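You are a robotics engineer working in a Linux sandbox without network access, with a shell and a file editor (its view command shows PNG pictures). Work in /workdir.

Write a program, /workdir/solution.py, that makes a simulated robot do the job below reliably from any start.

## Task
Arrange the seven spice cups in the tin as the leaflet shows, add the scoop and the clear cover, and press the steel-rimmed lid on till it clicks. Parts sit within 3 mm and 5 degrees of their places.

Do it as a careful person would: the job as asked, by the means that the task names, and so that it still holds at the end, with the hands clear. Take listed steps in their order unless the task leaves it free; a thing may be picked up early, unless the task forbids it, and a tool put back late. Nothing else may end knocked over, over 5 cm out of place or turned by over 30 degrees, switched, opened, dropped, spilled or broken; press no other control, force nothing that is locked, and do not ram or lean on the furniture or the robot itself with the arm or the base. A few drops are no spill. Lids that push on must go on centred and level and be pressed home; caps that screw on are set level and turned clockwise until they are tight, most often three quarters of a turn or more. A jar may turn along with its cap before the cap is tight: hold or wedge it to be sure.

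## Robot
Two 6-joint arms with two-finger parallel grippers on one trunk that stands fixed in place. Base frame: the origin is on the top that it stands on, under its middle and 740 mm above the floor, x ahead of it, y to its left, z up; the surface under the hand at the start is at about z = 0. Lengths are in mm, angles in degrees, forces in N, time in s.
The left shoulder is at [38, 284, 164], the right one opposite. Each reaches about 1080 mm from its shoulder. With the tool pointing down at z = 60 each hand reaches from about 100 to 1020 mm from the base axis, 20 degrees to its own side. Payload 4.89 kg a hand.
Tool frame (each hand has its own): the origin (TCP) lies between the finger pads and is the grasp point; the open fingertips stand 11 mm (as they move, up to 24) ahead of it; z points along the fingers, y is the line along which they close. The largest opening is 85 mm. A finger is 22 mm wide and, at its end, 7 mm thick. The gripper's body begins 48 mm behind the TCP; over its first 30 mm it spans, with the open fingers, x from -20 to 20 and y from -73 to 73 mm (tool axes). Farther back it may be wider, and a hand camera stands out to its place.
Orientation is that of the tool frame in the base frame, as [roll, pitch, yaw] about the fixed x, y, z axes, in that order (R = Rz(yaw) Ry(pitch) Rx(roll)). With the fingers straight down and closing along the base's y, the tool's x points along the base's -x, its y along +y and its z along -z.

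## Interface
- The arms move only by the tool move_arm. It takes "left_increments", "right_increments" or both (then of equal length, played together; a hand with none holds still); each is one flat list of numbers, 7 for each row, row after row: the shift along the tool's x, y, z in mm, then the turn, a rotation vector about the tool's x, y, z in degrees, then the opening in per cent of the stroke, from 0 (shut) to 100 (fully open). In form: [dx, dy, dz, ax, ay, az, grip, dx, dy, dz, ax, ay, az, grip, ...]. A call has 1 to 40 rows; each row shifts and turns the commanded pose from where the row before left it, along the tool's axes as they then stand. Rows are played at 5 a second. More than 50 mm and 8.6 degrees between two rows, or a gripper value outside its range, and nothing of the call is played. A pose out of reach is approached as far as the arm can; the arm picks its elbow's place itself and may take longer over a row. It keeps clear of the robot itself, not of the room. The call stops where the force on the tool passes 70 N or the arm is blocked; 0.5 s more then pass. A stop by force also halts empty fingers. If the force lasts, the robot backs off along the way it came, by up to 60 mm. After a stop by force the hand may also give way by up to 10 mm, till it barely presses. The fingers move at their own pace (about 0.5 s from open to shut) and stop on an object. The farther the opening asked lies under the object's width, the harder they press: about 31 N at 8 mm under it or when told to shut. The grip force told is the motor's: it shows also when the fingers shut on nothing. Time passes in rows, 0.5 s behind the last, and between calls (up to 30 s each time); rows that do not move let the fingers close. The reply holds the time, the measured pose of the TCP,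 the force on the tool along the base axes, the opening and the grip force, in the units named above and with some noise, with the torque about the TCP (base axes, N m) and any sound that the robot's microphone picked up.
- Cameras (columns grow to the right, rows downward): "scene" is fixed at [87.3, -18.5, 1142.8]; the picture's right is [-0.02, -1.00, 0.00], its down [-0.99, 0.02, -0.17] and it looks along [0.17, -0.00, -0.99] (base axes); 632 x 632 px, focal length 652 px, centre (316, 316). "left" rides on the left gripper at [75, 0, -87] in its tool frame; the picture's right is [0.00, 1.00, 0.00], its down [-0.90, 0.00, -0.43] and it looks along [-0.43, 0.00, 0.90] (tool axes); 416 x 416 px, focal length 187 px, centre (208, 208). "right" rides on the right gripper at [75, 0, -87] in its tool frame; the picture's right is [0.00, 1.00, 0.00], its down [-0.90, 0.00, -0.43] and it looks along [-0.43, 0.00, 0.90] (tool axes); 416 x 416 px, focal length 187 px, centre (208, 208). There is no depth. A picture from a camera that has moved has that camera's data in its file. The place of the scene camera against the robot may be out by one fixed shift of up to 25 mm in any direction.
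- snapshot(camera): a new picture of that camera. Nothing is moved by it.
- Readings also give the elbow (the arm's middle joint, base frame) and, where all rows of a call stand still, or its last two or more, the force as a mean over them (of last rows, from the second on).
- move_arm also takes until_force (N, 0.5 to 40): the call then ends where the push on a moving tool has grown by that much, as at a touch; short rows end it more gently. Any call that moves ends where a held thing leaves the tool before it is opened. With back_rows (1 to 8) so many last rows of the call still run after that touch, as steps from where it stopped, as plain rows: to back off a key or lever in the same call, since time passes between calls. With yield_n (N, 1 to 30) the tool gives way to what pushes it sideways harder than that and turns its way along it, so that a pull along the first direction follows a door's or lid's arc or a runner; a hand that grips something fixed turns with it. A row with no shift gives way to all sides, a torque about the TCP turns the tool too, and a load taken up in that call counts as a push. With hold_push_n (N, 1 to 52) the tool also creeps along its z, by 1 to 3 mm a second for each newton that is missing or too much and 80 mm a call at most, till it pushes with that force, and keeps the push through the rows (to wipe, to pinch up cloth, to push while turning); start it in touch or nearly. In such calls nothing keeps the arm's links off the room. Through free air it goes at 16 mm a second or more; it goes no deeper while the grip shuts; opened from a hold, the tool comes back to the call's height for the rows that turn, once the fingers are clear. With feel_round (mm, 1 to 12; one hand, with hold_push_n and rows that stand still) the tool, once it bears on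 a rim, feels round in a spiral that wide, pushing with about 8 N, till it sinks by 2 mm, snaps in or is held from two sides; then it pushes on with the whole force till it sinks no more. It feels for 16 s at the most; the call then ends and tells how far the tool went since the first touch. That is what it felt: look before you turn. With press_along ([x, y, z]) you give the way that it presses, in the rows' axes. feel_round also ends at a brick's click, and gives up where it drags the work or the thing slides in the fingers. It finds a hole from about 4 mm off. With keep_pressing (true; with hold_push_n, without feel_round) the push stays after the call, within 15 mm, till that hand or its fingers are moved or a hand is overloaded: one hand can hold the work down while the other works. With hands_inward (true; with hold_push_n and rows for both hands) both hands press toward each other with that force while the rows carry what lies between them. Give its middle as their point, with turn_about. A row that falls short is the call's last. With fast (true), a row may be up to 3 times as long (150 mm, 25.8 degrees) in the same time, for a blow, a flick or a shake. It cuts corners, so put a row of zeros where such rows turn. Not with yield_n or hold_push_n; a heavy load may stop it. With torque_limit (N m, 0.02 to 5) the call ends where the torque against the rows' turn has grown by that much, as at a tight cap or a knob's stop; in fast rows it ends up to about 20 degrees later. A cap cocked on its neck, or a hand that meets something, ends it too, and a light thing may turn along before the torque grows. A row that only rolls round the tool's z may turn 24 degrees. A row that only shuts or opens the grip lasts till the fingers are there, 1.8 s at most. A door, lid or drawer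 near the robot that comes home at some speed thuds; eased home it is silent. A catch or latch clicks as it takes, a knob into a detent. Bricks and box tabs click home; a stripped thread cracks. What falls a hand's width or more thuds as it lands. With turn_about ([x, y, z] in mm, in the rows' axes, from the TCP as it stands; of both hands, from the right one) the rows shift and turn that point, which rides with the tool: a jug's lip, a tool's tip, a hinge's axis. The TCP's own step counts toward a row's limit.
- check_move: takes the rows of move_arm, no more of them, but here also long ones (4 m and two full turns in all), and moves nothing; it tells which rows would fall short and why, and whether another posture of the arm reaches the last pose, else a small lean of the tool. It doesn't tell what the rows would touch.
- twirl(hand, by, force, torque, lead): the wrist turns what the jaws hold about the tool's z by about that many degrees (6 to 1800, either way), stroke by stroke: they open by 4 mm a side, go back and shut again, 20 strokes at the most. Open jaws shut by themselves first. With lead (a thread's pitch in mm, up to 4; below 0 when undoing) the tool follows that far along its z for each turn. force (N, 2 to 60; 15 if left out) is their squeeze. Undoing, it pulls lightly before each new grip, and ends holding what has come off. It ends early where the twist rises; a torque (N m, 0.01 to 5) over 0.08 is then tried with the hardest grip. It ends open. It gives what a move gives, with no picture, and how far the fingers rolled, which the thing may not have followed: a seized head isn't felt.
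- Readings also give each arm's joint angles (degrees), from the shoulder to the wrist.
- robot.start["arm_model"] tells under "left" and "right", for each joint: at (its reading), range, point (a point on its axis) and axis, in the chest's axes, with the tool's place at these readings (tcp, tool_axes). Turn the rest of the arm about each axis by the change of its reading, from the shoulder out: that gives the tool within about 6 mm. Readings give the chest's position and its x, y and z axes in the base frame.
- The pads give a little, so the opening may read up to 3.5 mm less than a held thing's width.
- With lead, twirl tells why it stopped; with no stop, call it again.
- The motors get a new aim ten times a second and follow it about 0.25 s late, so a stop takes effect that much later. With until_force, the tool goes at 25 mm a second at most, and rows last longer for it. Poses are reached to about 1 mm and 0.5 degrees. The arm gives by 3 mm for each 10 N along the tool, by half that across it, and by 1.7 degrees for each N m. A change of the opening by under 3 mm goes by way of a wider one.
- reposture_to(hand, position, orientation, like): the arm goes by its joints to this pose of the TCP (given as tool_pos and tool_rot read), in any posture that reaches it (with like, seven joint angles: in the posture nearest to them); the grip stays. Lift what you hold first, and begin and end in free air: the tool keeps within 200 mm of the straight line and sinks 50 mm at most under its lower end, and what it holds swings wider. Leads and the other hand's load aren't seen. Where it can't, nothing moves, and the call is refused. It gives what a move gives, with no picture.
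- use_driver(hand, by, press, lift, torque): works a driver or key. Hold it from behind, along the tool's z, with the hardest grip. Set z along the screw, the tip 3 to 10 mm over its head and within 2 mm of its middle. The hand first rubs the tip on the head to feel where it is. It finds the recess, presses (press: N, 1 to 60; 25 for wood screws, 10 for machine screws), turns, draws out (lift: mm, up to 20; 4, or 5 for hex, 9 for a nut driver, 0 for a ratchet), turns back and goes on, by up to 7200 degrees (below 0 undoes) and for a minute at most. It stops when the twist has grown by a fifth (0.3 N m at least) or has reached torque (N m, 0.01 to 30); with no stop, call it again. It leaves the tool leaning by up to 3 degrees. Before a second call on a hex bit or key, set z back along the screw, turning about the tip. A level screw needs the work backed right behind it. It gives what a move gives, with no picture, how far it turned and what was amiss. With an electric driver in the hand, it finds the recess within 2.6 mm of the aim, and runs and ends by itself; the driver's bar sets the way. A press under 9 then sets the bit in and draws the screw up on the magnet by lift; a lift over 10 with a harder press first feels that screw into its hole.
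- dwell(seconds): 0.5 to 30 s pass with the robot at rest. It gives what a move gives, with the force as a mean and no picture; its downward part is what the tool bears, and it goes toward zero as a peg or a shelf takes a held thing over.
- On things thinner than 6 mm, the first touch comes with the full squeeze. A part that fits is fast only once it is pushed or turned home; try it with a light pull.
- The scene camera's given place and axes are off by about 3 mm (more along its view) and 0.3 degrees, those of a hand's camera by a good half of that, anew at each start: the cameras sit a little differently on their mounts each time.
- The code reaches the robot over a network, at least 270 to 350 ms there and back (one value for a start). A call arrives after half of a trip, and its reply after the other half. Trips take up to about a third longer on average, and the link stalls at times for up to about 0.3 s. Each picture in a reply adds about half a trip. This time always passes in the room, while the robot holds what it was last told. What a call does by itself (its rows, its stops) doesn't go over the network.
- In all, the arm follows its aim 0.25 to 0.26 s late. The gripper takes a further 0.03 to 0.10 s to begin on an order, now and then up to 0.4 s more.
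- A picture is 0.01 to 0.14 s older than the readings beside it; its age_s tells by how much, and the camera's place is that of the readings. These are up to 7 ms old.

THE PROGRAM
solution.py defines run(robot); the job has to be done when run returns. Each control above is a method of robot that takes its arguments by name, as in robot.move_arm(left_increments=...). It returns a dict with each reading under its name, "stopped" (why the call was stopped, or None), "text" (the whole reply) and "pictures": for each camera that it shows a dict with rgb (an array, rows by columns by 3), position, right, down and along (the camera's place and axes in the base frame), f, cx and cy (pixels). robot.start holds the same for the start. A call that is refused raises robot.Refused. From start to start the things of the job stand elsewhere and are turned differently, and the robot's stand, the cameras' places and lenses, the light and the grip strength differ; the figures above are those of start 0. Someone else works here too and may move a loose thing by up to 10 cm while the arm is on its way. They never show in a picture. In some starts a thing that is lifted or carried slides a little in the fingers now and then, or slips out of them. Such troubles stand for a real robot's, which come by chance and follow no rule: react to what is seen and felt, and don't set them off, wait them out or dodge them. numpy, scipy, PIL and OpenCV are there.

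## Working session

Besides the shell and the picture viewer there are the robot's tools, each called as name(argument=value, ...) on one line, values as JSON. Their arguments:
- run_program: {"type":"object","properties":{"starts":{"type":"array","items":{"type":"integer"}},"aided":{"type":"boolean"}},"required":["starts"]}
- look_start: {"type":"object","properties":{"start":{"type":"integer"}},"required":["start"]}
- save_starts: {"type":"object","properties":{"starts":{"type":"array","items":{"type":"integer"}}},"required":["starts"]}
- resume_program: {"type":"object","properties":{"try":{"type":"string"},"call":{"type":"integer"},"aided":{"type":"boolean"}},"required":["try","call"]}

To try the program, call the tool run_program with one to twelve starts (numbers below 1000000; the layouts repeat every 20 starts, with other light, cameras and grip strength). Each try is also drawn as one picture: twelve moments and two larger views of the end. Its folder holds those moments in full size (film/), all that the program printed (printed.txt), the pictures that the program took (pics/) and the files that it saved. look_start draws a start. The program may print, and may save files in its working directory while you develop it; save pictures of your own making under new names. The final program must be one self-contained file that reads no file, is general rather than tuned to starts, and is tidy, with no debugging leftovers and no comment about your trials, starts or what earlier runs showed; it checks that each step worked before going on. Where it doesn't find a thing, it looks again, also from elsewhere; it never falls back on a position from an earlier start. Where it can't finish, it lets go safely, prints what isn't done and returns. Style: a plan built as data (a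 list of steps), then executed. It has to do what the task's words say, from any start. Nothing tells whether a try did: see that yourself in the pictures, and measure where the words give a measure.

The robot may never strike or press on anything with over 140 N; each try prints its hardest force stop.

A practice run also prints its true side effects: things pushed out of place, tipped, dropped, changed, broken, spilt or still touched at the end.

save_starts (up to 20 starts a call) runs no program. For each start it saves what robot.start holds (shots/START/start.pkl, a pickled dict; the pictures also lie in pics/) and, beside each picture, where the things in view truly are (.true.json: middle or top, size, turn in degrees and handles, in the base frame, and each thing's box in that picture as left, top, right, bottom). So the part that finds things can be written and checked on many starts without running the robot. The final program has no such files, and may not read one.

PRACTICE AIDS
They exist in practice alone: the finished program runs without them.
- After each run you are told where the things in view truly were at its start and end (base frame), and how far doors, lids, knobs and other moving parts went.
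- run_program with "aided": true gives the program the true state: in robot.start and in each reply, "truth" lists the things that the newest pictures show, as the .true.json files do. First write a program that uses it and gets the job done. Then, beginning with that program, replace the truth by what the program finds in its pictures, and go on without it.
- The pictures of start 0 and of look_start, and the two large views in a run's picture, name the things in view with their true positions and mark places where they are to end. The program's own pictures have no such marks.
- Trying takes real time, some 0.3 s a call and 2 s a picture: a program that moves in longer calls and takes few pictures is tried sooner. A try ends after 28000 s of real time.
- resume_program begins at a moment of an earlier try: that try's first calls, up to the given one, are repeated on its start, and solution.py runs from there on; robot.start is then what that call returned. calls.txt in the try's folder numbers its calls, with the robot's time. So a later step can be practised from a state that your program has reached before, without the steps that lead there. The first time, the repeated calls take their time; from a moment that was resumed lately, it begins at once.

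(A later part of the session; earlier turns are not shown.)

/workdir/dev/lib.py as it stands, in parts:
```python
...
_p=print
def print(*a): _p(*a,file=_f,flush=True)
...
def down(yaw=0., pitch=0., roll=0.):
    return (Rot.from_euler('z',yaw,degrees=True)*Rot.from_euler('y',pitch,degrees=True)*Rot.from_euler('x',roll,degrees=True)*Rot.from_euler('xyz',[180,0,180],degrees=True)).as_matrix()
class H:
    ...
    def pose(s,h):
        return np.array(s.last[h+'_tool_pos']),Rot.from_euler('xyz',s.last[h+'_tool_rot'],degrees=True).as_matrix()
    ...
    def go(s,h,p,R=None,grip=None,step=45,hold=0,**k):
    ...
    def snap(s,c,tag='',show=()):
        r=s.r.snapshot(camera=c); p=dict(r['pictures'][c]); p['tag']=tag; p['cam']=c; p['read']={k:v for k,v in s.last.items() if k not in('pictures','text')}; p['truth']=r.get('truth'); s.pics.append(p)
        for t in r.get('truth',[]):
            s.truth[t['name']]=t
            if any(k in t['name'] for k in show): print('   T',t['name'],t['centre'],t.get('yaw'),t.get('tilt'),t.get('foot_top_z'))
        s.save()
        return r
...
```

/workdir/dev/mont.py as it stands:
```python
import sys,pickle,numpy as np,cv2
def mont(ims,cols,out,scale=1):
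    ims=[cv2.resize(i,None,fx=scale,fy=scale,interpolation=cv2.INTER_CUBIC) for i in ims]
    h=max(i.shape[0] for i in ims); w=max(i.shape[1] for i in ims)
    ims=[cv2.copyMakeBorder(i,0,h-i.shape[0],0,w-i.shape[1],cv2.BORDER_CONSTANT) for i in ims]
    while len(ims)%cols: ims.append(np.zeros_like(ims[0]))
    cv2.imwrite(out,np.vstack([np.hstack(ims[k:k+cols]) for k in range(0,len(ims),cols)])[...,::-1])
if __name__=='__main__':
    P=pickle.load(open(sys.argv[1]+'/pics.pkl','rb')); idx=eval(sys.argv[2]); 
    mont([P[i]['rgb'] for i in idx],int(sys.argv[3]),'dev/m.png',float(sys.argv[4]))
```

View /workdir/dev/m.png

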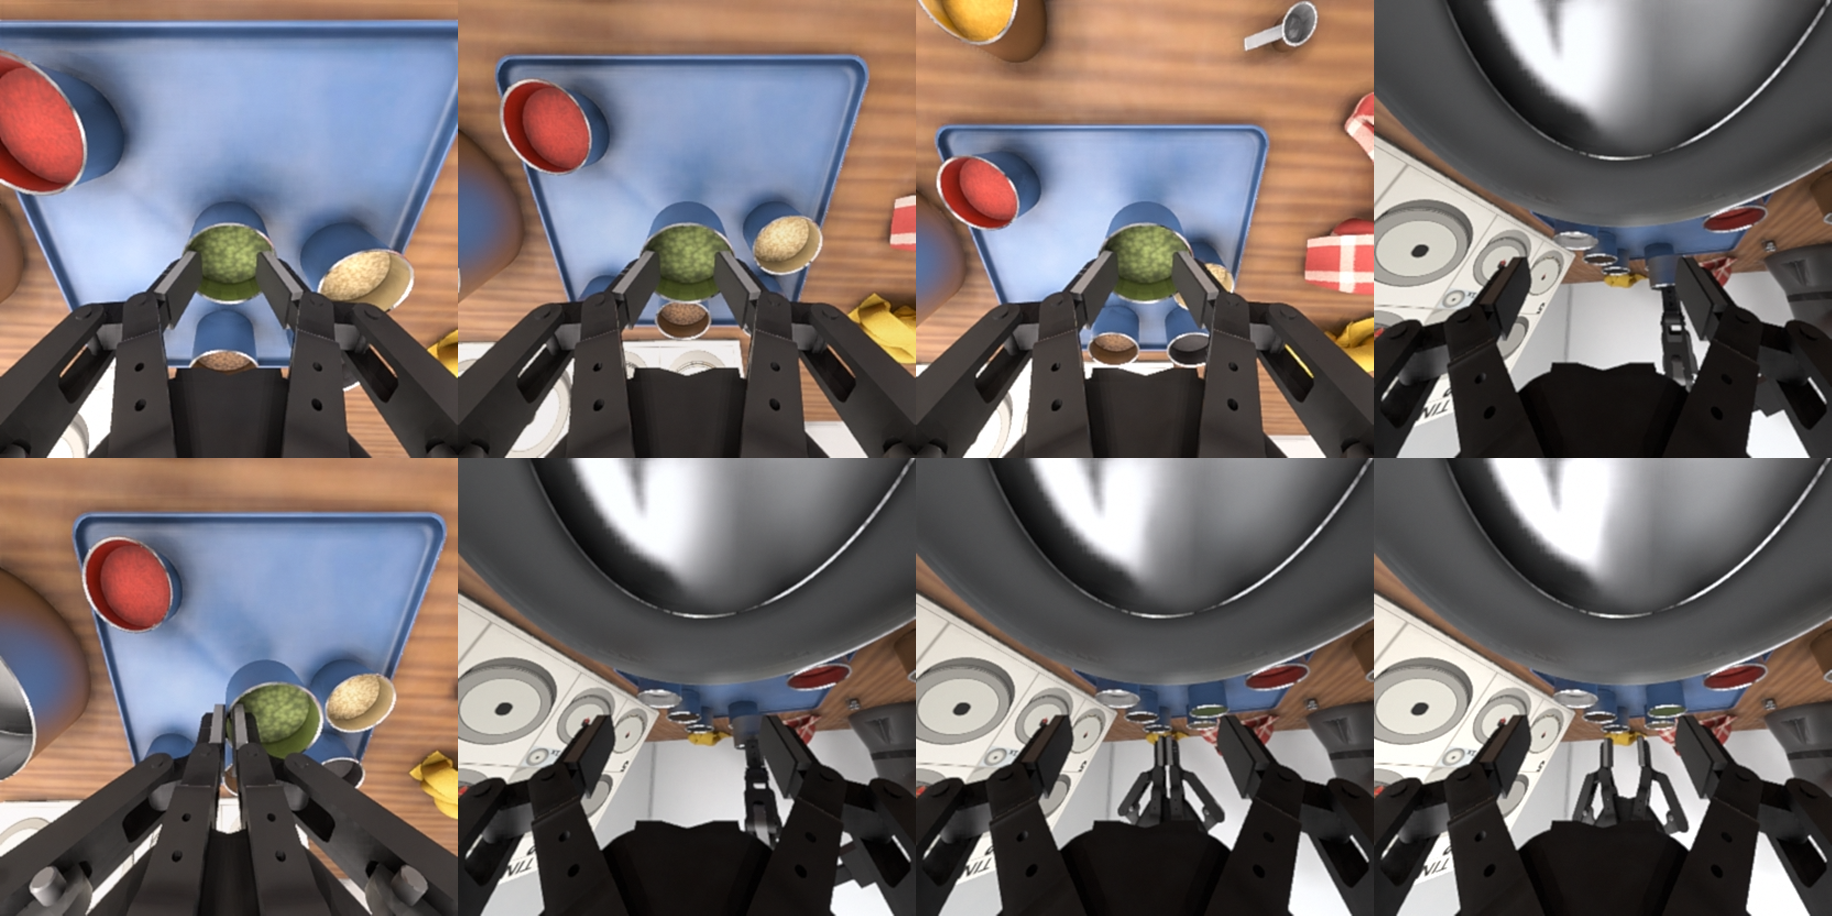

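```bash
cd /workdir; cat > dev/probe4.py <<'E'
def run(robot):
    h=H(robot)
    h.go('right',[420,-330,250],down(0))
    L='left'
    def probe(x,y,g,z0,z1,tag):
        print('==',tag)
        h.go(L,[x,y,75],grip=g,hold=1); h.go(L,[x,y,z0],step=6)
        h.go(L,[x,y,z1],until_force=2,step=1)
        p=h.cmd[L][0]
        for k in (1,2): h.go(L,p-[0,0,k],hold=3)
        h.go(L,[x,y,75])
    h.go(L,[343,169,130],down(0),grip=0)
    probe(343,169,0,66,40,'closed mid')
    probe(343,155,0,66,40,'closed off')
    probe(343,169,30,66,40,'open 25 mid')
    probe(343,197.5,0,74,50,'rim')
    probe(280,230,0,35,20,'tray')
    probe(280,230,30,35,20,'tray 25')
    probe(449,76,0,66,40,'salt')
E
cat dev/lib.py dev/probe4.py > solution.py
```

```text
(no output)
```

run_program(starts=[0])

```text
start 0: the program ran to its end; ended at 78 s after 44 calls; force stops 0; side effects: none; picture: runs/007_start0/film.png
truly, at the start (base frame, mm): round spice tin middle [335.0, -88.0, 36.0], turned -3.0 degrees; salt cup middle [449.0, 76.0, 25.0], turned 90.0 degrees; turmeric cup middle [153.0, 104.0, 21.0], turned 135.0 degrees; mustard seed cup middle [449.0, 254.0, 25.0], turned 90.0 degrees; chilli cup middle [271.0, 76.0, 25.0], turned 90.0 degrees; fennel cup middle [343.0, 169.0, 25.0], turned 38.0 degrees; cumin cup middle [449.0, 165.0, 25.0], turned 90.0 degrees; sesame cup middle [360.0, 254.0, 25.0], turned 90.0 degrees; spice scoop middle [168.0, 290.0, 8.0], turned -73.0 degrees; clear inner cover middle [289.0, -355.0, 15.0], turned 87.0 degrees; steel-rimmed lid middle [497.0, -367.0, 23.0], turned 87.0 degrees; spice tin leaflet middle [635.0, 33.0, 133.0], turned -89.0 degrees; square blue tray middle [360.0, 165.0, 7.0], turned -90.0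 degrees; long maroon tray middle [397.0, -361.0, 7.0], turned -93.0 degrees; yellow dishcloth middle [490.0, 456.0, 18.0]
truly, at the end (base frame, mm): round spice tin middle [335.0, -88.0, 36.0], turned -3.0 degrees; salt cup middle [449.0, 76.0, 25.0], turned 90.0 degrees; turmeric cup middle [153.0, 104.0, 21.0], turned 135.0 degrees; mustard seed cup middle [449.0, 254.0, 25.0], turned 90.0 degrees; chilli cup middle [271.0, 76.0, 25.0], turned 90.0 degrees; fennel cup middle [344.0, 167.0, 25.0], turned 38.0 degrees; cumin cup middle [449.0, 165.0, 25.0], turned 90.0 degrees; sesame cup middle [360.0, 254.0, 25.0], turned 90.0 degrees; spice scoop middle [168.0, 290.0, 8.0], turned -73.0 degrees; clear inner cover middle [289.0, -355.0, 15.0], turned 87.0 degrees; steel-rimmed lid middle [497.0, -367.0, 23.0], turned 87.0 degrees; square blue tray middle [360.0, 165.0, 7.0], turned -90.0 degrees; spice tin leaflet middle [635.0, 33.0, 133.0], turned -89.0 degrees; long maroon tray middle [397.0, -361.0, 7.0], turned -93.0 degrees; yellow dishcloth middle [490.0, 456.0, 18.0]; stone mortar middle [700.0, -540.0, 45.0], turned -90.0 degrees
```

```bash
cd /workdir; R=$(ls -d runs/*/ | tail -1); grep -A5 -E "==|stopped" $R/log.txt | grep -v " 75\.\] " | grep -E -A5 "stopped" | cut -c1-130
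```

```text
l [343. 169.  40.] err [-0.4  0.4 11.9] [-0.   0.2  0. ] w 0.0 25.7 F [-0.3, -0.1, 0.4] [0.02, -0.01, 0.02] stopped in row 17 (lef
   at [342.6 169.4  51.9]
l [342.6 169.4  50.9] err [ 0.1 -1.   0.9] [ 0.  -0.1 -0. ] w 0.0 21.2 F [-1.4, -0.6, 6.1] [-0.01, -0.01, 0.0]  12.7
   X [[-1.2, -0.13, 5.82]]
l [342.6 169.4  49.9] err [ 0.1 -1.   1.9] [ 0.  -0.1 -0. ] w 0.0 21.1 F [-1.1, 0.0, 5.7] [-0.04, 0.0, -0.01]  14.3
   X [[-1.23, -0.18, 5.45]]
--
l [343. 155.  40.] err [ 0.  -0.2 11.7] [-0.1 -0.1  0. ] w 0.0 21.3 F [0.6, -0.1, 0.3] [-0.03, 0.0, 0.04] stopped in row 17 (left 
   at [343.  154.8  51.7]
l [343.  154.8  50.7] err [ 1.  -0.2  1.1] [0. 0. 0.] w 0.0 20.6 F [-1.8, 0.1, 2.5] [0.03, 0.0, 0.02]  23.6
   X [[-1.13, 0.08, 3.36]]
l [343.  154.8  49.7] err [ 1.  -0.2  2.1] [0. 0. 0.] w 0.0 21.4 F [0.0, 0.1, 2.3] [0.0, -0.03, -0.03]  25.3
   X [[-0.83, -0.29, 3.07]]
--
l [343. 169.  40.] err [ 0.6 -0.4 23.8] [ 0.1  0.  -0. ] w 26.1 0.0 F [-0.2, -0.1, 0.6] [0.03, -0.04, -0.04] stopped in row 4 (lef
   at [343.6 168.6  63.8]
l [343.6 168.6  62.8] err [0.1 0.  0.9] [ 0.1  0.  -0. ] w 26.1 0.2 F [-1.0, 0.4, 3.2] [0.07, -0.01, 0.0]  32.4
   X [[-0.55, -0.01, 2.64]]
l [343.6 168.6  61.8] err [0.1 0.  1.9] [ 0.1  0.  -0. ] w 26.1 0.4 F [-0.4, -0.4, 2.9] [0.06, 0.01, -0.02]  34.1
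   X [[-0.37, -0.13, 2.85]]
--
l [343.  197.5  50. ] err [ 0.5 -0.2 19.8] [-0.1 -0.   0. ] w 0.2 24.7 F [-0.6, 0.0, 0.1] [0.0, 0.02, -0.03] stopped in row 7 (lef
   at [343.5 197.3  69.8]
l [343.5 197.3  68.8] err [-0.1  0.9  1.1] [0. 0. 0.] w 0.2 24.7 F [-0.3, -0.9, 4.0] [-0.02, 0.0, 0.02]  41.2
   X [[0.42, -0.04, 2.68]]
l [343.5 197.3  67.8] err [0.1 0.8 2. ] [0. 0. 0.] w 0.2 25.0 F [-0.7, 0.6, 5.6] [-0.01, 0.03, 0.01]  42.9
   X [[-0.54, 0.02, 5.3]]
--
l [280. 230.  20.] err [-0.3 -0.3  7.9] [ 0.1 -0.  -0. ] w 0.2 24.7 F [-0.7, 0.6, 0.0] [0.05, -0.01, -0.02] stopped in row 9 (left
   at [279.7 229.7  27.9]
l [279.7 229.7  26.9] err [0. 0. 1.] [0. 0. 0.] w 0.2 20.9 F [-0.8, 0.6, 3.7] [0.01, -0.01, -0.01]  51.9
   X [[-0.65, 0.15, 3.51]]
l [279.7 229.7  25.9] err [0. 0. 2.] [0. 0. 0.] w 0.2 20.7 F [-2.8, -0.3, 5.4] [0.02, 0.03, 0.02]  53.5
   X [[-2.07, 0.65, 6.71]]
--
l [280. 230.  20.] err [-0.1  1.5  7.6] [0. 0. 0.] w 26.2 0.0 F [-0.2, 0.2, 1.8] [0.0, 0.0, -0.01] stopped in row 10 (left hand): 
   at [279.9 231.5  27.6]
l [279.9 231.5  26.6] err [ 0.  -0.1  1. ] [0. 0. 0.] w 26.2 0.1 F [-1.5, -0.8, 2.8] [0.01, -0.01, 0.01]  62.9
   X [[-1.14, -0.11, 2.99]]
l [279.9 231.5  25.6] err [ 0.  -0.1  2. ] [0. 0. 0.] w 26.2 0.1 F [-1.5, 0.0, 5.2] [0.02, -0.02, 0.0]  64.5
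   X [[-1.63, 0.5, 6.61]]
--
l [449.  76.  40.] err [ 0.3 -0.8 11.8] [-0.1  0.   0. ] w 0.0 25.1 F [-0.3, -0.2, 0.7] [-0.02, -0.02, 0.02] stopped in row 17 (le
   at [449.3  75.2  51.8]
l [449.3  75.2  50.8] err [ 0.1 -0.1  1. ] [0. 0. 0.] w 0.0 21.0 F [-0.8, 0.3, 2.8] [0.01, -0.02, -0.01]  75.1
   X [[-0.45, 0.1, 2.15]]
l [449.3  75.2  49.8] err [ 0.  -0.1  2. ] [-0.  -0.1 -0. ] w 0.0 20.6 F [1.7, -0.5, 4.9] [0.01, -0.05, -0.03]  76.8
   X [[1.56, 0.45, 4.75]]
```

```bash
cd /workdir; python3 - <<'E'
import pickle,sys,numpy as np
sys.path.insert(0,'/workdir/dev')
from mont import mont
P=pickle.load(open('/workdir/runs/006_start0/pics.pkl','rb'))
mont([P[15]['rgb'][245:345,170:270],P[10]['rgb'][195:295,170:270],P[2]['rgb'][180:280,140:240]],3,'/workdir/dev/m.png',6)
E
```

```text
(no output)
```

View /workdir/dev/m.png

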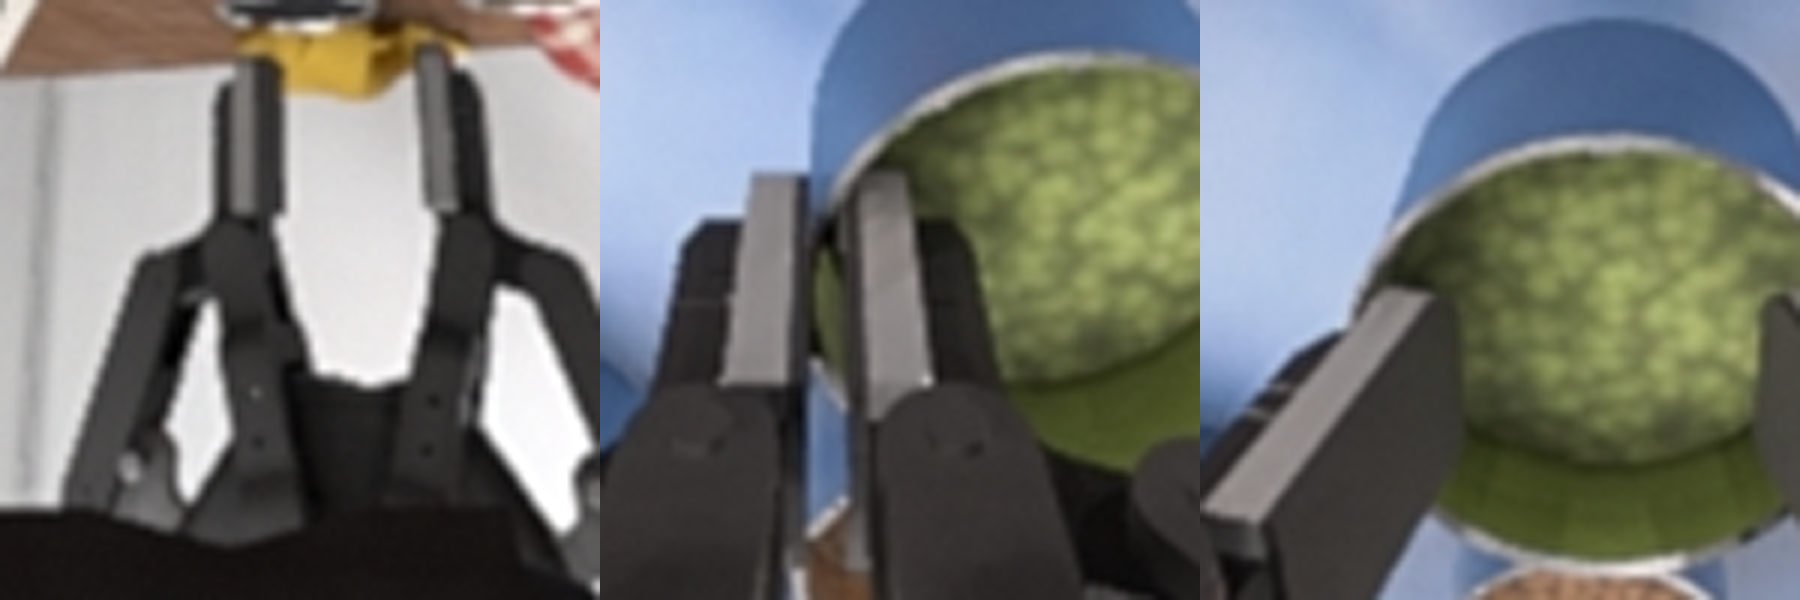

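```bash
cd /workdir; cat > dev/probe5.py <<'E'
def run(robot):
    h=H(robot)
    h.go('left',[420,400,300],down(0))
    L='right'
    h.go(L,[335,-88,150],down(0),grip=0)
    sgn=1
    for d in (4,8,12,20,28,33,37,40,43,47,55):
        c=h.truth['round spice tin']['centre']
        z=72-d+23.9
        h.go(L,[c[0],c[1],z])
        reach=90-(4 if d<6 else 9 if d<42 else 20)
        h.go(L,[c[0],c[1]+sgn*45,z]); h.go(L,[c[0],c[1]+sgn*reach,z],step=3)
        p=h.pose(L)[0]
        h.go(L,[c[0],c[1],z])
        h.snap(L)
        c2=h.truth['round spice tin']['centre']
        _p('depth',round(72-(p[2]-23.9),1),'tcp to tin centre',round(abs(p[1]-c2[1]),1),'moved',c2[1]-c[1],c2[0]-c[0])
        sgn=-sgn
E
cat dev/lib.py dev/probe5.py > solution.py
```

```text
(no output)
```

run_program(starts=[0], aided=true)

```text
start 0: the program ran to its end; ended at 81 s after 57 calls; force stops 0; side effects: none; picture: runs/008_start0/film.png
truly, at the start (base frame, mm): round spice tin middle [335.0, -88.0, 36.0], turned -3.0 degrees; salt cup middle [449.0, 76.0, 25.0], turned 90.0 degrees; turmeric cup middle [153.0, 104.0, 21.0], turned 135.0 degrees; mustard seed cup middle [449.0, 254.0, 25.0], turned 90.0 degrees; chilli cup middle [271.0, 76.0, 25.0], turned 90.0 degrees; fennel cup middle [343.0, 169.0, 25.0], turned 38.0 degrees; cumin cup middle [449.0, 165.0, 25.0], turned 90.0 degrees; sesame cup middle [360.0, 254.0, 25.0], turned 90.0 degrees; spice scoop middle [168.0, 290.0, 8.0], turned -73.0 degrees; clear inner cover middle [289.0, -355.0, 15.0], turned 87.0 degrees; steel-rimmed lid middle [497.0, -367.0, 23.0], turned 87.0 degrees; spice tin leaflet middle [635.0, 33.0, 133.0], turned -89.0 degrees; square blue tray middle [360.0, 165.0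, 7.0], turned -90.0 degrees; long maroon tray middle [397.0, -361.0, 7.0], turned -93.0 degrees; yellow dishcloth middle [490.0, 456.0, 18.0]
truly, at the end (base frame, mm): round spice tin middle [336.0, -85.0, 36.0], turned -4.0 degrees; salt cup middle [449.0, 76.0, 25.0], turned 90.0 degrees; turmeric cup middle [153.0, 104.0, 21.0], turned 135.0 degrees; mustard seed cup middle [449.0, 254.0, 25.0], turned 90.0 degrees; chilli cup middle [271.0, 76.0, 25.0], turned 90.0 degrees; fennel cup middle [343.0, 169.0, 25.0], turned 38.0 degrees; cumin cup middle [449.0, 165.0, 25.0], turned 90.0 degrees; sesame cup middle [360.0, 254.0, 25.0], turned 90.0 degrees; spice scoop middle [168.0, 290.0, 8.0], turned -73.0 degrees; clear inner cover middle [289.0, -355.0, 15.0], turned 87.0 degrees; steel-rimmed lid middle [497.0, -367.0, 23.0], turned 87.0 degrees; square blue tray middle [360.0, 165.0, 7.0], turned -90.0 degrees; long maroon tray middle [397.0, -361.0, 7.0], turned -93.0 degrees; yellow dishcloth middle [490.0, 456.0, 18.0]; red checked cloth middle [302.0, 470.0, 24.0]; spice tin leaflet middle [635.0, 33.0, 133.0], turned -89.0 degrees
depth 3.6 tcp to tin centre 83.2 moved 2.0 0.0
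depth 7.8 tcp to tin centre 78.7 moved -2.0 0.0
depth 12.1 tcp to tin centre 77.4 moved 3.0 0.0
depth 20.0 tcp to tin centre 77.2 moved -5.0 0.0
depth 28.1 tcp to tin centre 76.6 moved 3.0 0.0
depth 31.8 tcp to tin centre 76.4 moved -5.0 0.0
depth 37.1 tcp to tin centre 76.2 moved 4.0 0.0
depth 38.9 tcp to tin centre 75.9 moved -6.0 0.0
depth 42.4 tcp to tin centre 68.4 moved 1.0 0.0
depth 45.0 tcp to tin centre 63.2 moved -7.0 1.0
depth 53.2 tcp to tin centre 54.9 moved 15.0 0.0
```

```bash
cd /workdir; cat >> dev/lib.py <<'E'
    def check(s,h,poses,grip=20):
        p0,R0=s.cmd[h]; out=[]
        for p,R in poses:
            out+=list(R0.T@(np.array(p)-p0))+list(Rot.from_matrix(R0.T@R).as_rotvec(degrees=True))+[grip]; p0,R0=np.array(p),R
        return s.r.check_move(**{h+'_increments':[float(x) for x in out]})
E
cat > dev/probe6.py <<'E'
def run(robot):
    h=H(robot)
    h.go('right',[420,-450,300],down(0))
    L='left'
    h.go(L,[300,150,200],down(0),grip=20)
    first=0
    for x,y in ((168,290),(62,273),(65,251),(66,223),(109,245),(241,377),(43,169),(83,91),(105,15),(148,-167)):
        res=[]
        for yaw in (-170,-135,-90,-45,0,45,90,135,170):
            r=h.check(L,[([250,150,200],down(yaw/2)),([220,130,150],down(yaw)),([x,y,130],down(yaw)),([x,y,33],down(yaw))])
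            if first<3 and yaw in(0,-90): print(r); first+=1
            res.append(r['text'])
        print(x,y); 
        for t in res: print('    ',t[:200].replace('\n',' | '))
E
cat dev/lib.py dev/probe6.py > solution.py
```

```text
(no output)
```

run_program(starts=[0])

```text
start 0: the program ran to its end; ended at 35 s after 92 calls; force stops 0; side effects: none; picture: runs/009_start0/film.png
truly, at the start (base frame, mm): round spice tin middle [335.0, -88.0, 36.0], turned -3.0 degrees; salt cup middle [449.0, 76.0, 25.0], turned 90.0 degrees; turmeric cup middle [153.0, 104.0, 21.0], turned 135.0 degrees; mustard seed cup middle [449.0, 254.0, 25.0], turned 90.0 degrees; chilli cup middle [271.0, 76.0, 25.0], turned 90.0 degrees; fennel cup middle [343.0, 169.0, 25.0], turned 38.0 degrees; cumin cup middle [449.0, 165.0, 25.0], turned 90.0 degrees; sesame cup middle [360.0, 254.0, 25.0], turned 90.0 degrees; spice scoop middle [168.0, 290.0, 8.0], turned -73.0 degrees; clear inner cover middle [289.0, -355.0, 15.0], turned 87.0 degrees; steel-rimmed lid middle [497.0, -367.0, 23.0], turned 87.0 degrees; spice tin leaflet middle [635.0, 33.0, 133.0], turned -89.0 degrees; square blue tray middle [360.0, 165.0, 7.0], turned -90.0 degrees; long maroon tray middle [397.0, -361.0, 7.0], turned -93.0 degrees; yellow dishcloth middle [490.0, 456.0, 18.0]
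truly, at the end (base frame, mm): round spice tin middle [335.0, -88.0, 36.0], turned -3.0 degrees; salt cup middle [449.0, 76.0, 25.0], turned 90.0 degrees; turmeric cup middle [153.0, 104.0, 21.0], turned 135.0 degrees; mustard seed cup middle [449.0, 254.0, 25.0], turned 90.0 degrees; chilli cup middle [271.0, 76.0, 25.0], turned 90.0 degrees; fennel cup middle [343.0, 169.0, 25.0], turned 38.0 degrees; cumin cup middle [449.0, 165.0, 25.0], turned 90.0 degrees; sesame cup middle [360.0, 254.0, 25.0], turned 90.0 degrees; spice scoop middle [168.0, 290.0, 8.0], turned -73.0 degrees; clear inner cover middle [289.0, -355.0, 15.0], turned 87.0 degrees; steel-rimmed lid middle [497.0, -367.0, 23.0], turned 87.0 degrees; square blue tray middle [360.0, 165.0, 7.0], turned -90.0 degrees; long maroon tray middle [397.0, -361.0, 7.0], turned -93.0 degrees; teal t-shirt middle [369.0, -668.0, 32.0]; spice tin leaflet middle [635.0, 33.0, 133.0], turned -89.0 degrees; red checked cloth middle [302.0, 470.0, 24.0]
```

```bash
cd /workdir; R=$(ls -d runs/*/ | tail -1); head -16 $R/log.txt | cut -c1-900
```

```text
r [ 420. -450.  300.] err [-0.1  0.2 -0.5] [ 0.3 -0.2  0. ] w 85.1 0.1 F [0.0, -0.1, 0.5] [0.02, -0.02, -0.03]  2.1
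l [300. 150. 200.] err [ 0.7 -1.   1.6] [ 0.1 -0.1  0. ] w 17.7 0.0 F [0.4, 0.6, 0.2] [0.04, 0.02, -0.01]  4.4
{'stopped': None, 'text': "left hand would fall short: row 3, 4 (row 3: the arm would meet the robot's body; short by 33.0 mm and 0.0 degrees; no clear posture reaches the last pose from here; it does with the tool turned by [11.0, 11.0, 0.0] degrees about the base axes)", 'left hand would fall short': "row 3, 4 (row 3: the arm would meet the robot's body; short by 33.0 mm and 0.0 degrees; no clear posture reaches the last pose from here; it does with the tool turned by [11.0, 11.0, 0.0] degrees about the base axes)", 'pictures': {}}
{'stopped': None, 'text': "left hand would fall short: row 3, 4 (row 3: the arm would meet the robot's body; short by 38.0 mm and 0.0 degrees; no clear posture reaches the last pose from here; it does with the tool turned by [21.0, 21.0, 0.0] degrees about the base axes)", 'left hand would fall short': "row 3, 4 (row 3: the arm would meet the robot's body; short by 38.0 mm and 0.0 degrees; no clear posture reaches the last pose from here; it does with the tool turned by [21.0, 21.0, 0.0] degrees about the base axes)", 'pictures': {}}
168 290
     left hand would fall short: row 3, 4 (row 3: the arm would meet the robot's body; short by 15.0 mm and 0.0 degrees; no clear posture reaches the last pose from here; it does with the tool turned by [1
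     left hand would fall short: row 3, 4 (row 3: the arm would meet the robot's body; short by 23.0 mm and 0.0 degrees; no clear posture reaches the last pose from here; it does with the tool turned by [1
     left hand would fall short: row 3, 4 (row 3: the arm would meet the robot's body; short by 33.0 mm and 0.0 degrees; no clear posture reaches the last pose from here; it does with the tool turned by [1
     left hand would fall short: row 3, 4 (row 3: the arm would meet the robot's body; short by 17.0 mm and 0.0 degrees; no clear posture reaches the last pose from here; it does with the tool turned by [1
     left hand would fall short: row 3, 4 (row 3: the arm would meet the robot's body; short by 38.0 mm and 0.0 degrees; no clear posture reaches the last pose from here; it does with the tool turned by [2
     left hand would fall short: row 3, 4 (row 3: the arm would meet the robot's body; short by 23.0 mm and 0.0 degrees; no clear posture reaches the last pose from here; it does with the tool turned by [1
     left hand would fall short: row 3, 4 (row 3: the arm would meet the robot's body; short by 33.0 mm and 0.0 degrees; no clear posture reaches the last pose from here; it does with the tool turned by [1
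     left hand would fall short: row 3, 4 (row 3: the arm would meet the robot's body; short by 16.0 mm and 0.0 degrees; no clear posture reaches the last pose from here; it does with the tool turned by [1
     left hand would fall short: row 2, 3, 4 (row 2: joint 6 at its end (1 is at the shoulder); short by 22.0 mm and 30.0 degrees; no clear posture reaches the last pose from here; it does with the tool tu
{'stopped': None, 'text': "left hand would fall short: row 3, 4 (row 3: the arm would meet the robot's body; short by 62.0 mm and 0.0 degrees; no clear posture reaches the last pose from here; it does with the tool turned by [30.0, 0.0, 0.0] degrees about the base axes)", 'left hand would fall short': "row 3, 4 (row 3: the arm would meet the robot's body; short by 62.0 mm and 0.0 degrees; no clear posture reaches the last pose from here; it does with the tool turned by [30.0, 0.0, 0.0] degrees about the base axes)", 'pictures': {}}
62 273
```

```bash
cd /workdir; cat > dev/short.py <<'E'
import sys,re
for l in open(sys.argv[1]):
    if l.startswith('    '):
        m=re.search(r'fall short: (row[^(]*)\(row \d+: (.*?); short by ([\d.]+)',l)
        print((m.group(2).replace("the arm would meet ","").replace("the robot's ","").replace('the other arm','arm').replace(' at its end (1 is at the shoulder)','').replace('joint ','j')[:10]+':r'+m.group(1)[4]+':'+m.group(3)[:-2]) if m else ('ok' if len(l)<60 else l.strip()[:60]),end='  ')
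    elif l[0] not in '{lr': print('\n'+l.strip(),end=': ')
E
R=$(ls -d runs/*/ | tail -1); python3 dev/short.py $R/log.txt; tail -2 $R/log.txt; python3 - <<'E'
import pickle,sys
sys.path.insert(0,'/workdir/dev')
from mont import mont
mont([pickle.load(open(f'/workdir/shots/{i}/start.pkl','rb'))['pictures']['scene']['rgb'] for i in (9,16,17,10,13,18)],3,'/workdir/dev/m.png',.9)
E
```

```text
168 290: body:r3:15  body:r3:23  body:r3:33  body:r3:17  body:r3:38  body:r3:23  body:r3:33  body:r3:16  j6:r2:22  
62 273: body:r3:48  body:r3:65  body:r3:62  body:r3:73  body:r3:58  body:r3:66  body:r3:62  body:r3:48  j6:r2:22  
65 251: body:r3:25  body:r3:40  body:r3:36  body:r3:53  body:r3:27  body:r3:44  body:r3:36  body:r3:21  j6:r2:22  
66 223: body:r4:62  body:r4:96  body:r4:38  body:r3:17  body:r4:40  body:r3:4  body:r4:38  j6:r3:57  j6:r2:22  
109 245: body:r4:93  body:r3:19  body:r3:16  body:r3:26  body:r3:17  body:r3:20  body:r3:16  body:r3:4  j6:r2:22  
241 377: j6:r3:73  body:r4:92  body:r3:48  body:r3:38  body:r3:61  body:r3:43  body:r3:48  body:r3:39  j6:r2:22  
43 169: ok  ok  ok  ok  ok  ok  ok  j6:r3:137  j6:r2:22  
83 91: ok  ok  ok  ok  ok  ok  ok  j6:r3:121  j6:r2:22  
105 15: ok  ok  ok  ok  body:r4:8  ok  ok  j6:r3:145  j6:r2:22  
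148 -167: arm:r3:19  arm:r3:13  arm:r3:17  arm:r3:22  arm:r3:22  arm:r3:43  arm:r3:48  j6:r3:284  j6:r2:22       left hand would fall short: row 3, 4 (row 3: joint 6 at its end (1 is at the shoulder); short by 284.0 mm and 0.0 degrees; another posture of the arm reaches the last pose)
     left hand would fall short: row 2, 3, 4 (row 2: joint 6 at its end (1 is at the shoulder); short by 22.0 mm and 30.0 degrees; another posture of the arm reaches the last pose)
```

View /workdir/dev/m.png

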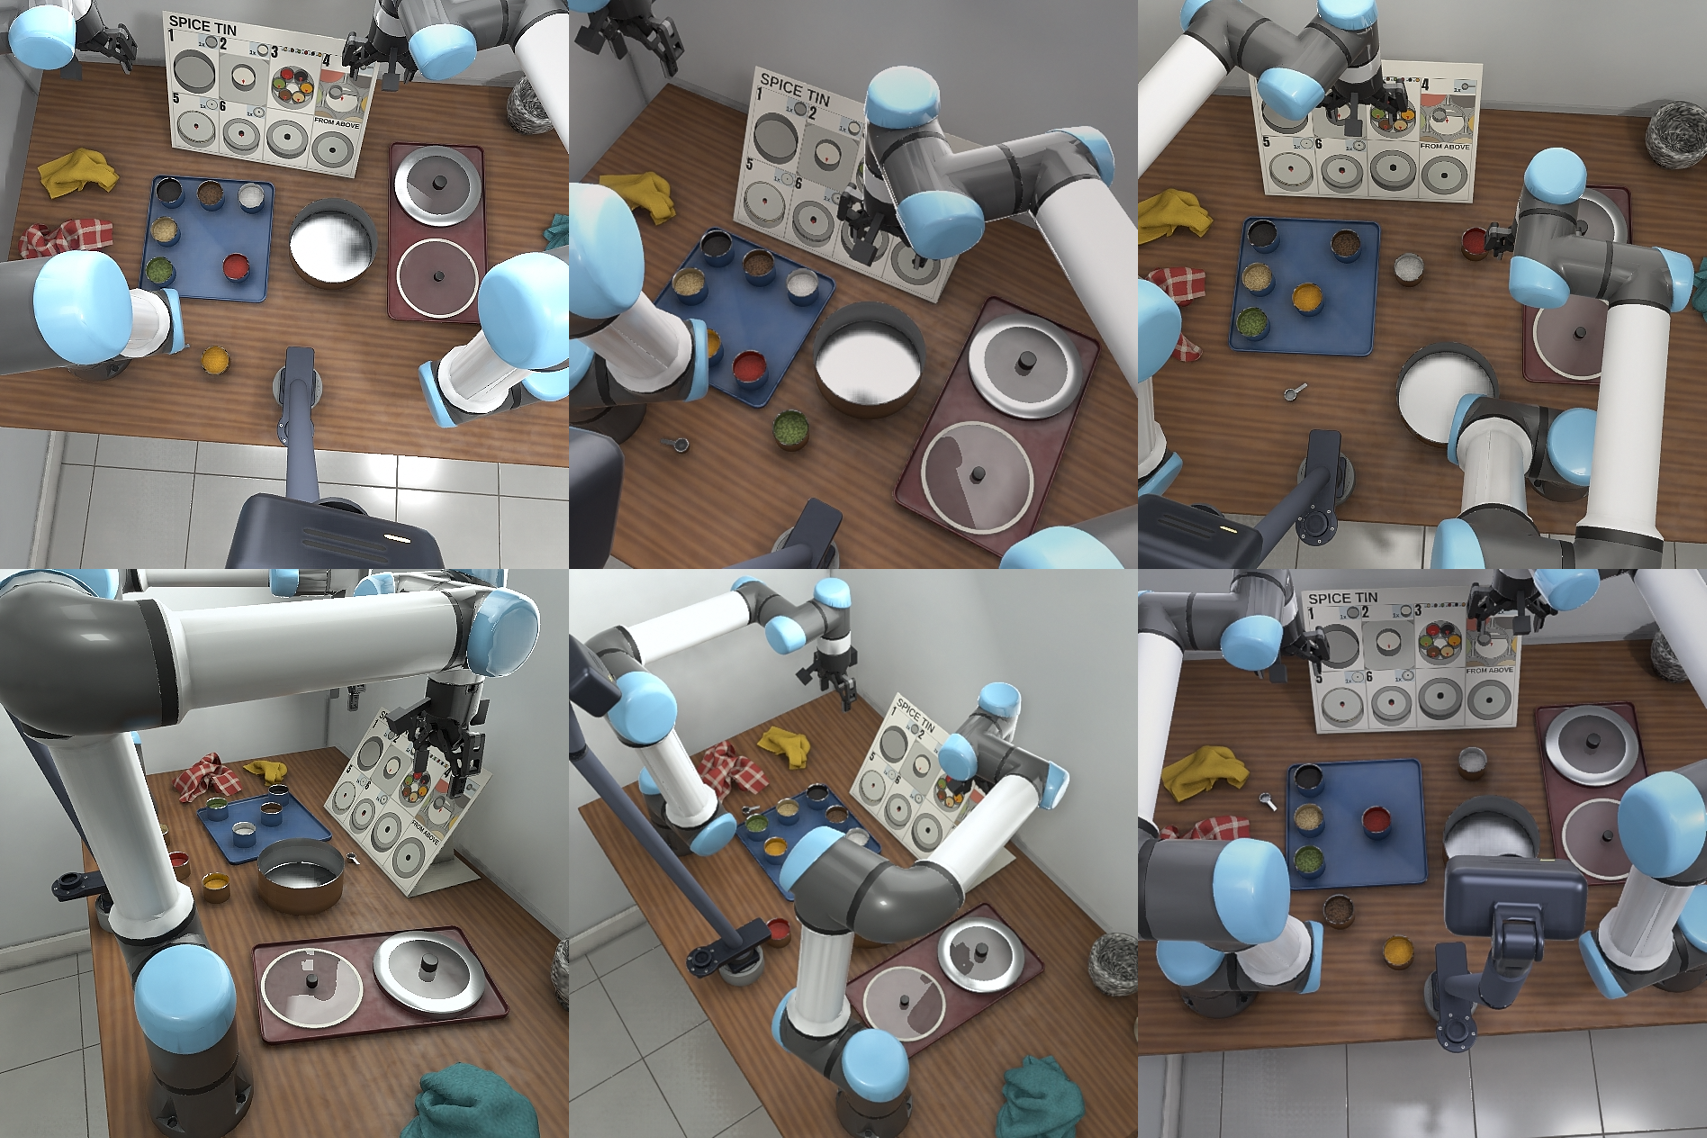

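```bash
cd /workdir; cat >> dev/lib.py <<'E'
    def polar(s,h,b,d,z,rel=0):
        sg=1 if h=='left' else -1
        p=np.array([60+d*np.cos(np.radians(b)),sg*420+d*np.sin(np.radians(b)),z]); a=b+sg*np.degrees(np.arcsin(127.5/d))
        return p,down(a+rel)
    def park(s,h,a=90):
        sg=1 if h=='left' else -1
        p=s.cmd[h][0]; b=np.degrees(np.arctan2(p[1]-sg*420,p[0]-60))
        s.go(h,p+[0,0,60]); s.go(h,*s.polar(h,b,450,480)); s.go(h,*s.polar(h,b,300,690))
        for t in (.33,.66,1): s.go(h,*s.polar(h,b+t*(-sg*(a+25)-b),300,690))
        print(s.last[h+'_joint angles'],s.last[h+'_elbow'])
E
cat > dev/probe7.py <<'E'
def run(robot):
    h=H(robot)
    h.park('left')
    L='right'
    h.go(L,[300,50,200],down(45),grip=20)
    for x,y in ((168,290),(62,273),(65,251),(66,223),(109,245),(241,377),(43,169),(83,91),(105,15),(271,404),(60,290),(150,330),(0,250),(20,150)):
        res=[]
        for yaw in (-80,-35,10,55,100,145,190,235):
            r=h.check(L,[([280,100,200],down((yaw+45)/2)),([220,150,150],down(yaw)),([x,y,130],down(yaw)),([x,y,33],down(yaw))])
            res.append(r['text'])
        print(x,y); 
        for t in res: print('    ',t[:200].replace('\n',' | '))
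    h.go(L,[200,200,150],down(107)); h.go(L,[168,290,100]); h.snap(L);  h.go(L,[168,290,50],down(107)); h.snap(L); h.go(L,[168,290,50],down(197)); h.snap(L)
    h.snap('scene')
E
cat dev/lib.py dev/probe7.py > solution.py
```

```text
(no output)
```

run_program(starts=[0])

```text
start 0: the program ran to its end; ended at 61 s after 127 calls; force stops 0; side effects: none; picture: runs/010_start0/film.png
truly, at the start (base frame, mm): round spice tin middle [335.0, -88.0, 36.0], turned -3.0 degrees; salt cup middle [449.0, 76.0, 25.0], turned 90.0 degrees; turmeric cup middle [153.0, 104.0, 21.0], turned 135.0 degrees; mustard seed cup middle [449.0, 254.0, 25.0], turned 90.0 degrees; chilli cup middle [271.0, 76.0, 25.0], turned 90.0 degrees; fennel cup middle [343.0, 169.0, 25.0], turned 38.0 degrees; cumin cup middle [449.0, 165.0, 25.0], turned 90.0 degrees; sesame cup middle [360.0, 254.0, 25.0], turned 90.0 degrees; spice scoop middle [168.0, 290.0, 8.0], turned -73.0 degrees; clear inner cover middle [289.0, -355.0, 15.0], turned 87.0 degrees; steel-rimmed lid middle [497.0, -367.0, 23.0], turned 87.0 degrees; spice tin leaflet middle [635.0, 33.0, 133.0], turned -89.0 degrees; square blue tray middle [360.0, 165.0, 7.0], turned -90.0 degrees; long maroon tray middle [397.0, -361.0, 7.0], turned -93.0 degrees; yellow dishcloth middle [490.0, 456.0, 18.0]
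truly, at the end (base frame, mm): round spice tin middle [335.0, -88.0, 36.0], turned -3.0 degrees; salt cup middle [449.0, 76.0, 25.0], turned 90.0 degrees; turmeric cup middle [153.0, 104.0, 21.0], turned 135.0 degrees; mustard seed cup middle [449.0, 254.0, 25.0], turned 90.0 degrees; chilli cup middle [271.0, 76.0, 25.0], turned 90.0 degrees; fennel cup middle [343.0, 169.0, 25.0], turned 38.0 degrees; cumin cup middle [449.0, 165.0, 25.0], turned 90.0 degrees; sesame cup middle [360.0, 254.0, 25.0], turned 90.0 degrees; spice scoop middle [168.0, 290.0, 8.0], turned -73.0 degrees; clear inner cover middle [289.0, -355.0, 15.0], turned 87.0 degrees; steel-rimmed lid middle [497.0, -367.0, 23.0], turned 87.0 degrees; red checked cloth middle [302.0, 470.0, 24.0]; square blue tray middle [360.0, 165.0, 7.0], turned -90.0 degrees; yellow dishcloth middle [490.0, 456.0, 18.0]
```

```bash
cd /workdir; R=$(ls -d runs/*/ | tail -1); python3 dev/short.py $R/log.txt; echo; head -8 $R/log.txt | cut -c1-150; tail -5 $R/log.txt | cut -c1-150; python3 dev/mont.py $R "[0,1,2,3]" 4 0.75
```

```text
[88.6, -2.8, 0.0, 31.9, 29.2, 90.1, -1.3] [53.1, 438.7, 586.6]: 
168 290: ok  arm:r4:52  ok  ok  ok  ok  ok  ok  
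62 273: arm:r3:16  ok  arm:r4:68  ok  ok  ok  arm:r4:67  arm:r4:42  
65 251: arm:r4:75  ok  ok  ok  ok  ok  ok  ok  
66 223: ok  ok  ok  ok  ok  ok  ok  ok  
109 245: ok  ok  ok  ok  ok  ok  ok  ok  
241 377: ok  ok  ok  ok  ok  ok  ok  ok  
43 169: ok  ok  ok  ok  ok  ok  ok  ok  
83 91: ok  ok  ok  ok  ok  ok  ok  ok  
105 15: ok  ok  body:r4:5  ok  ok  ok  ok  ok  
271 404: ok  ok  ok  ok  ok  ok  ok  ok  
60 290: arm:r3:35  arm:r4:88  arm:r3:16  arm:r4:59  arm:r4:85  arm:r4:94  arm:r3:18  arm:r4:85  
150 330: arm:r4:79  arm:r3:22  arm:r4:80  arm:r3:6  arm:r4:52  arm:r4:71  arm:r4:80  arm:r3:6  
0 250: ok  ok  ok  ok  ok  ok  ok  ok  
20 150: body:r4:56  body:r4:56  body:r4:58  body:r4:56  body:r4:50  body:r4:59  body:r4:61  body:r4:56  
l [519.6 211.6 414.9] err [-0.5  0.   0.1] [-0.  -0.1  0. ] w 85.4 0.0 F [0.3, -0.4, -0.2] [0.01, 0.0, -0.02]  1.1
l [469.8 234.2 480. ] err [-0.04  1.04  1.2 ] [-0.2   0.03  0.03] w 85.4 0.0 F [0.3, 0.6, 0.0] [0.04, 0.01, -0.01]  2.4
l [333.2 296.1 690. ] err [-1.32  0.19 -0.4 ] [-0.19 -0.6  -0.16] w 85.4 0.0 F [-0.1, 0.2, 0.7] [-0.02, 0.01, 0.01]  4.4
l [235.1 176.4 690. ] err [0.9 0.1 1.6] [ 0.45 -0.02 -0.06] w 85.4 0.1 F [0.6, -0.5, 0.8] [0.0, 0.01, 0.01]  6.1
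l [ 90.4 121.5 690. ] err [ 0.05 -0.04 -1.1 ] [ 0.15 -0.26 -0.06] w 85.4 0.1 F [-0.4, -0.1, 0.0] [0.0, 0.0, -0.01]  7.7
l [-66.8 148.1 690. ] err [-0.21 -1.91 -1.2 ] [-0.1  -0.1  -0.05] w 85.4 0.0 F [0.5, 0.5, 0.6] [0.05, 0.01, 0.02]  9.5
[88.6, -2.8, 0.0, 31.9, 29.2, 90.1, -1.3] [53.1, 438.7, 586.6]
r [300.  50. 200.] err [-0.2 -2.8  0.5] [-0.   -0.14 -0.2 ] w 17.4 0.0 F [1.3, 0.7, 0.7] [-0.03, 0.01, 0.02]  12.3
     right hand would fall short: row 4 (row 4: the arm would meet the robot's body; short by 56.0 mm and 0.0 degrees; no clear posture reaches the la
r [200. 200. 150.] err [ 0.   0.6 -1.8] [-0.29 -0.09  0.1 ] w 17.4 0.1 F [-0.5, 1.2, -0.6] [0.02, 0.01, 0.0]  52.5
r [168. 290. 100.] err [ 0.4  0.3 -0.7] [-0.29 -0.09 -0.1 ] w 17.4 0.0 F [0.4, -0.8, 0.1] [0.04, 0.0, 0.02]  53.9
r [168. 290.  50.] err [ 1.   0.2 -0.1] [-0.12  0.07 -0.1 ] w 17.4 0.1 F [-0.4, 0.1, -0.3] [0.0, -0.02, 0.01]  55.7
r [168. 290.  50.] err [ 0.1  0.5 -0.6] [-0.19 -0.06 -0.1 ] w 17.4 0.1 F [-0.2, -0.2, 0.0] [0.04, 0.0, -0.02]  59.4
```

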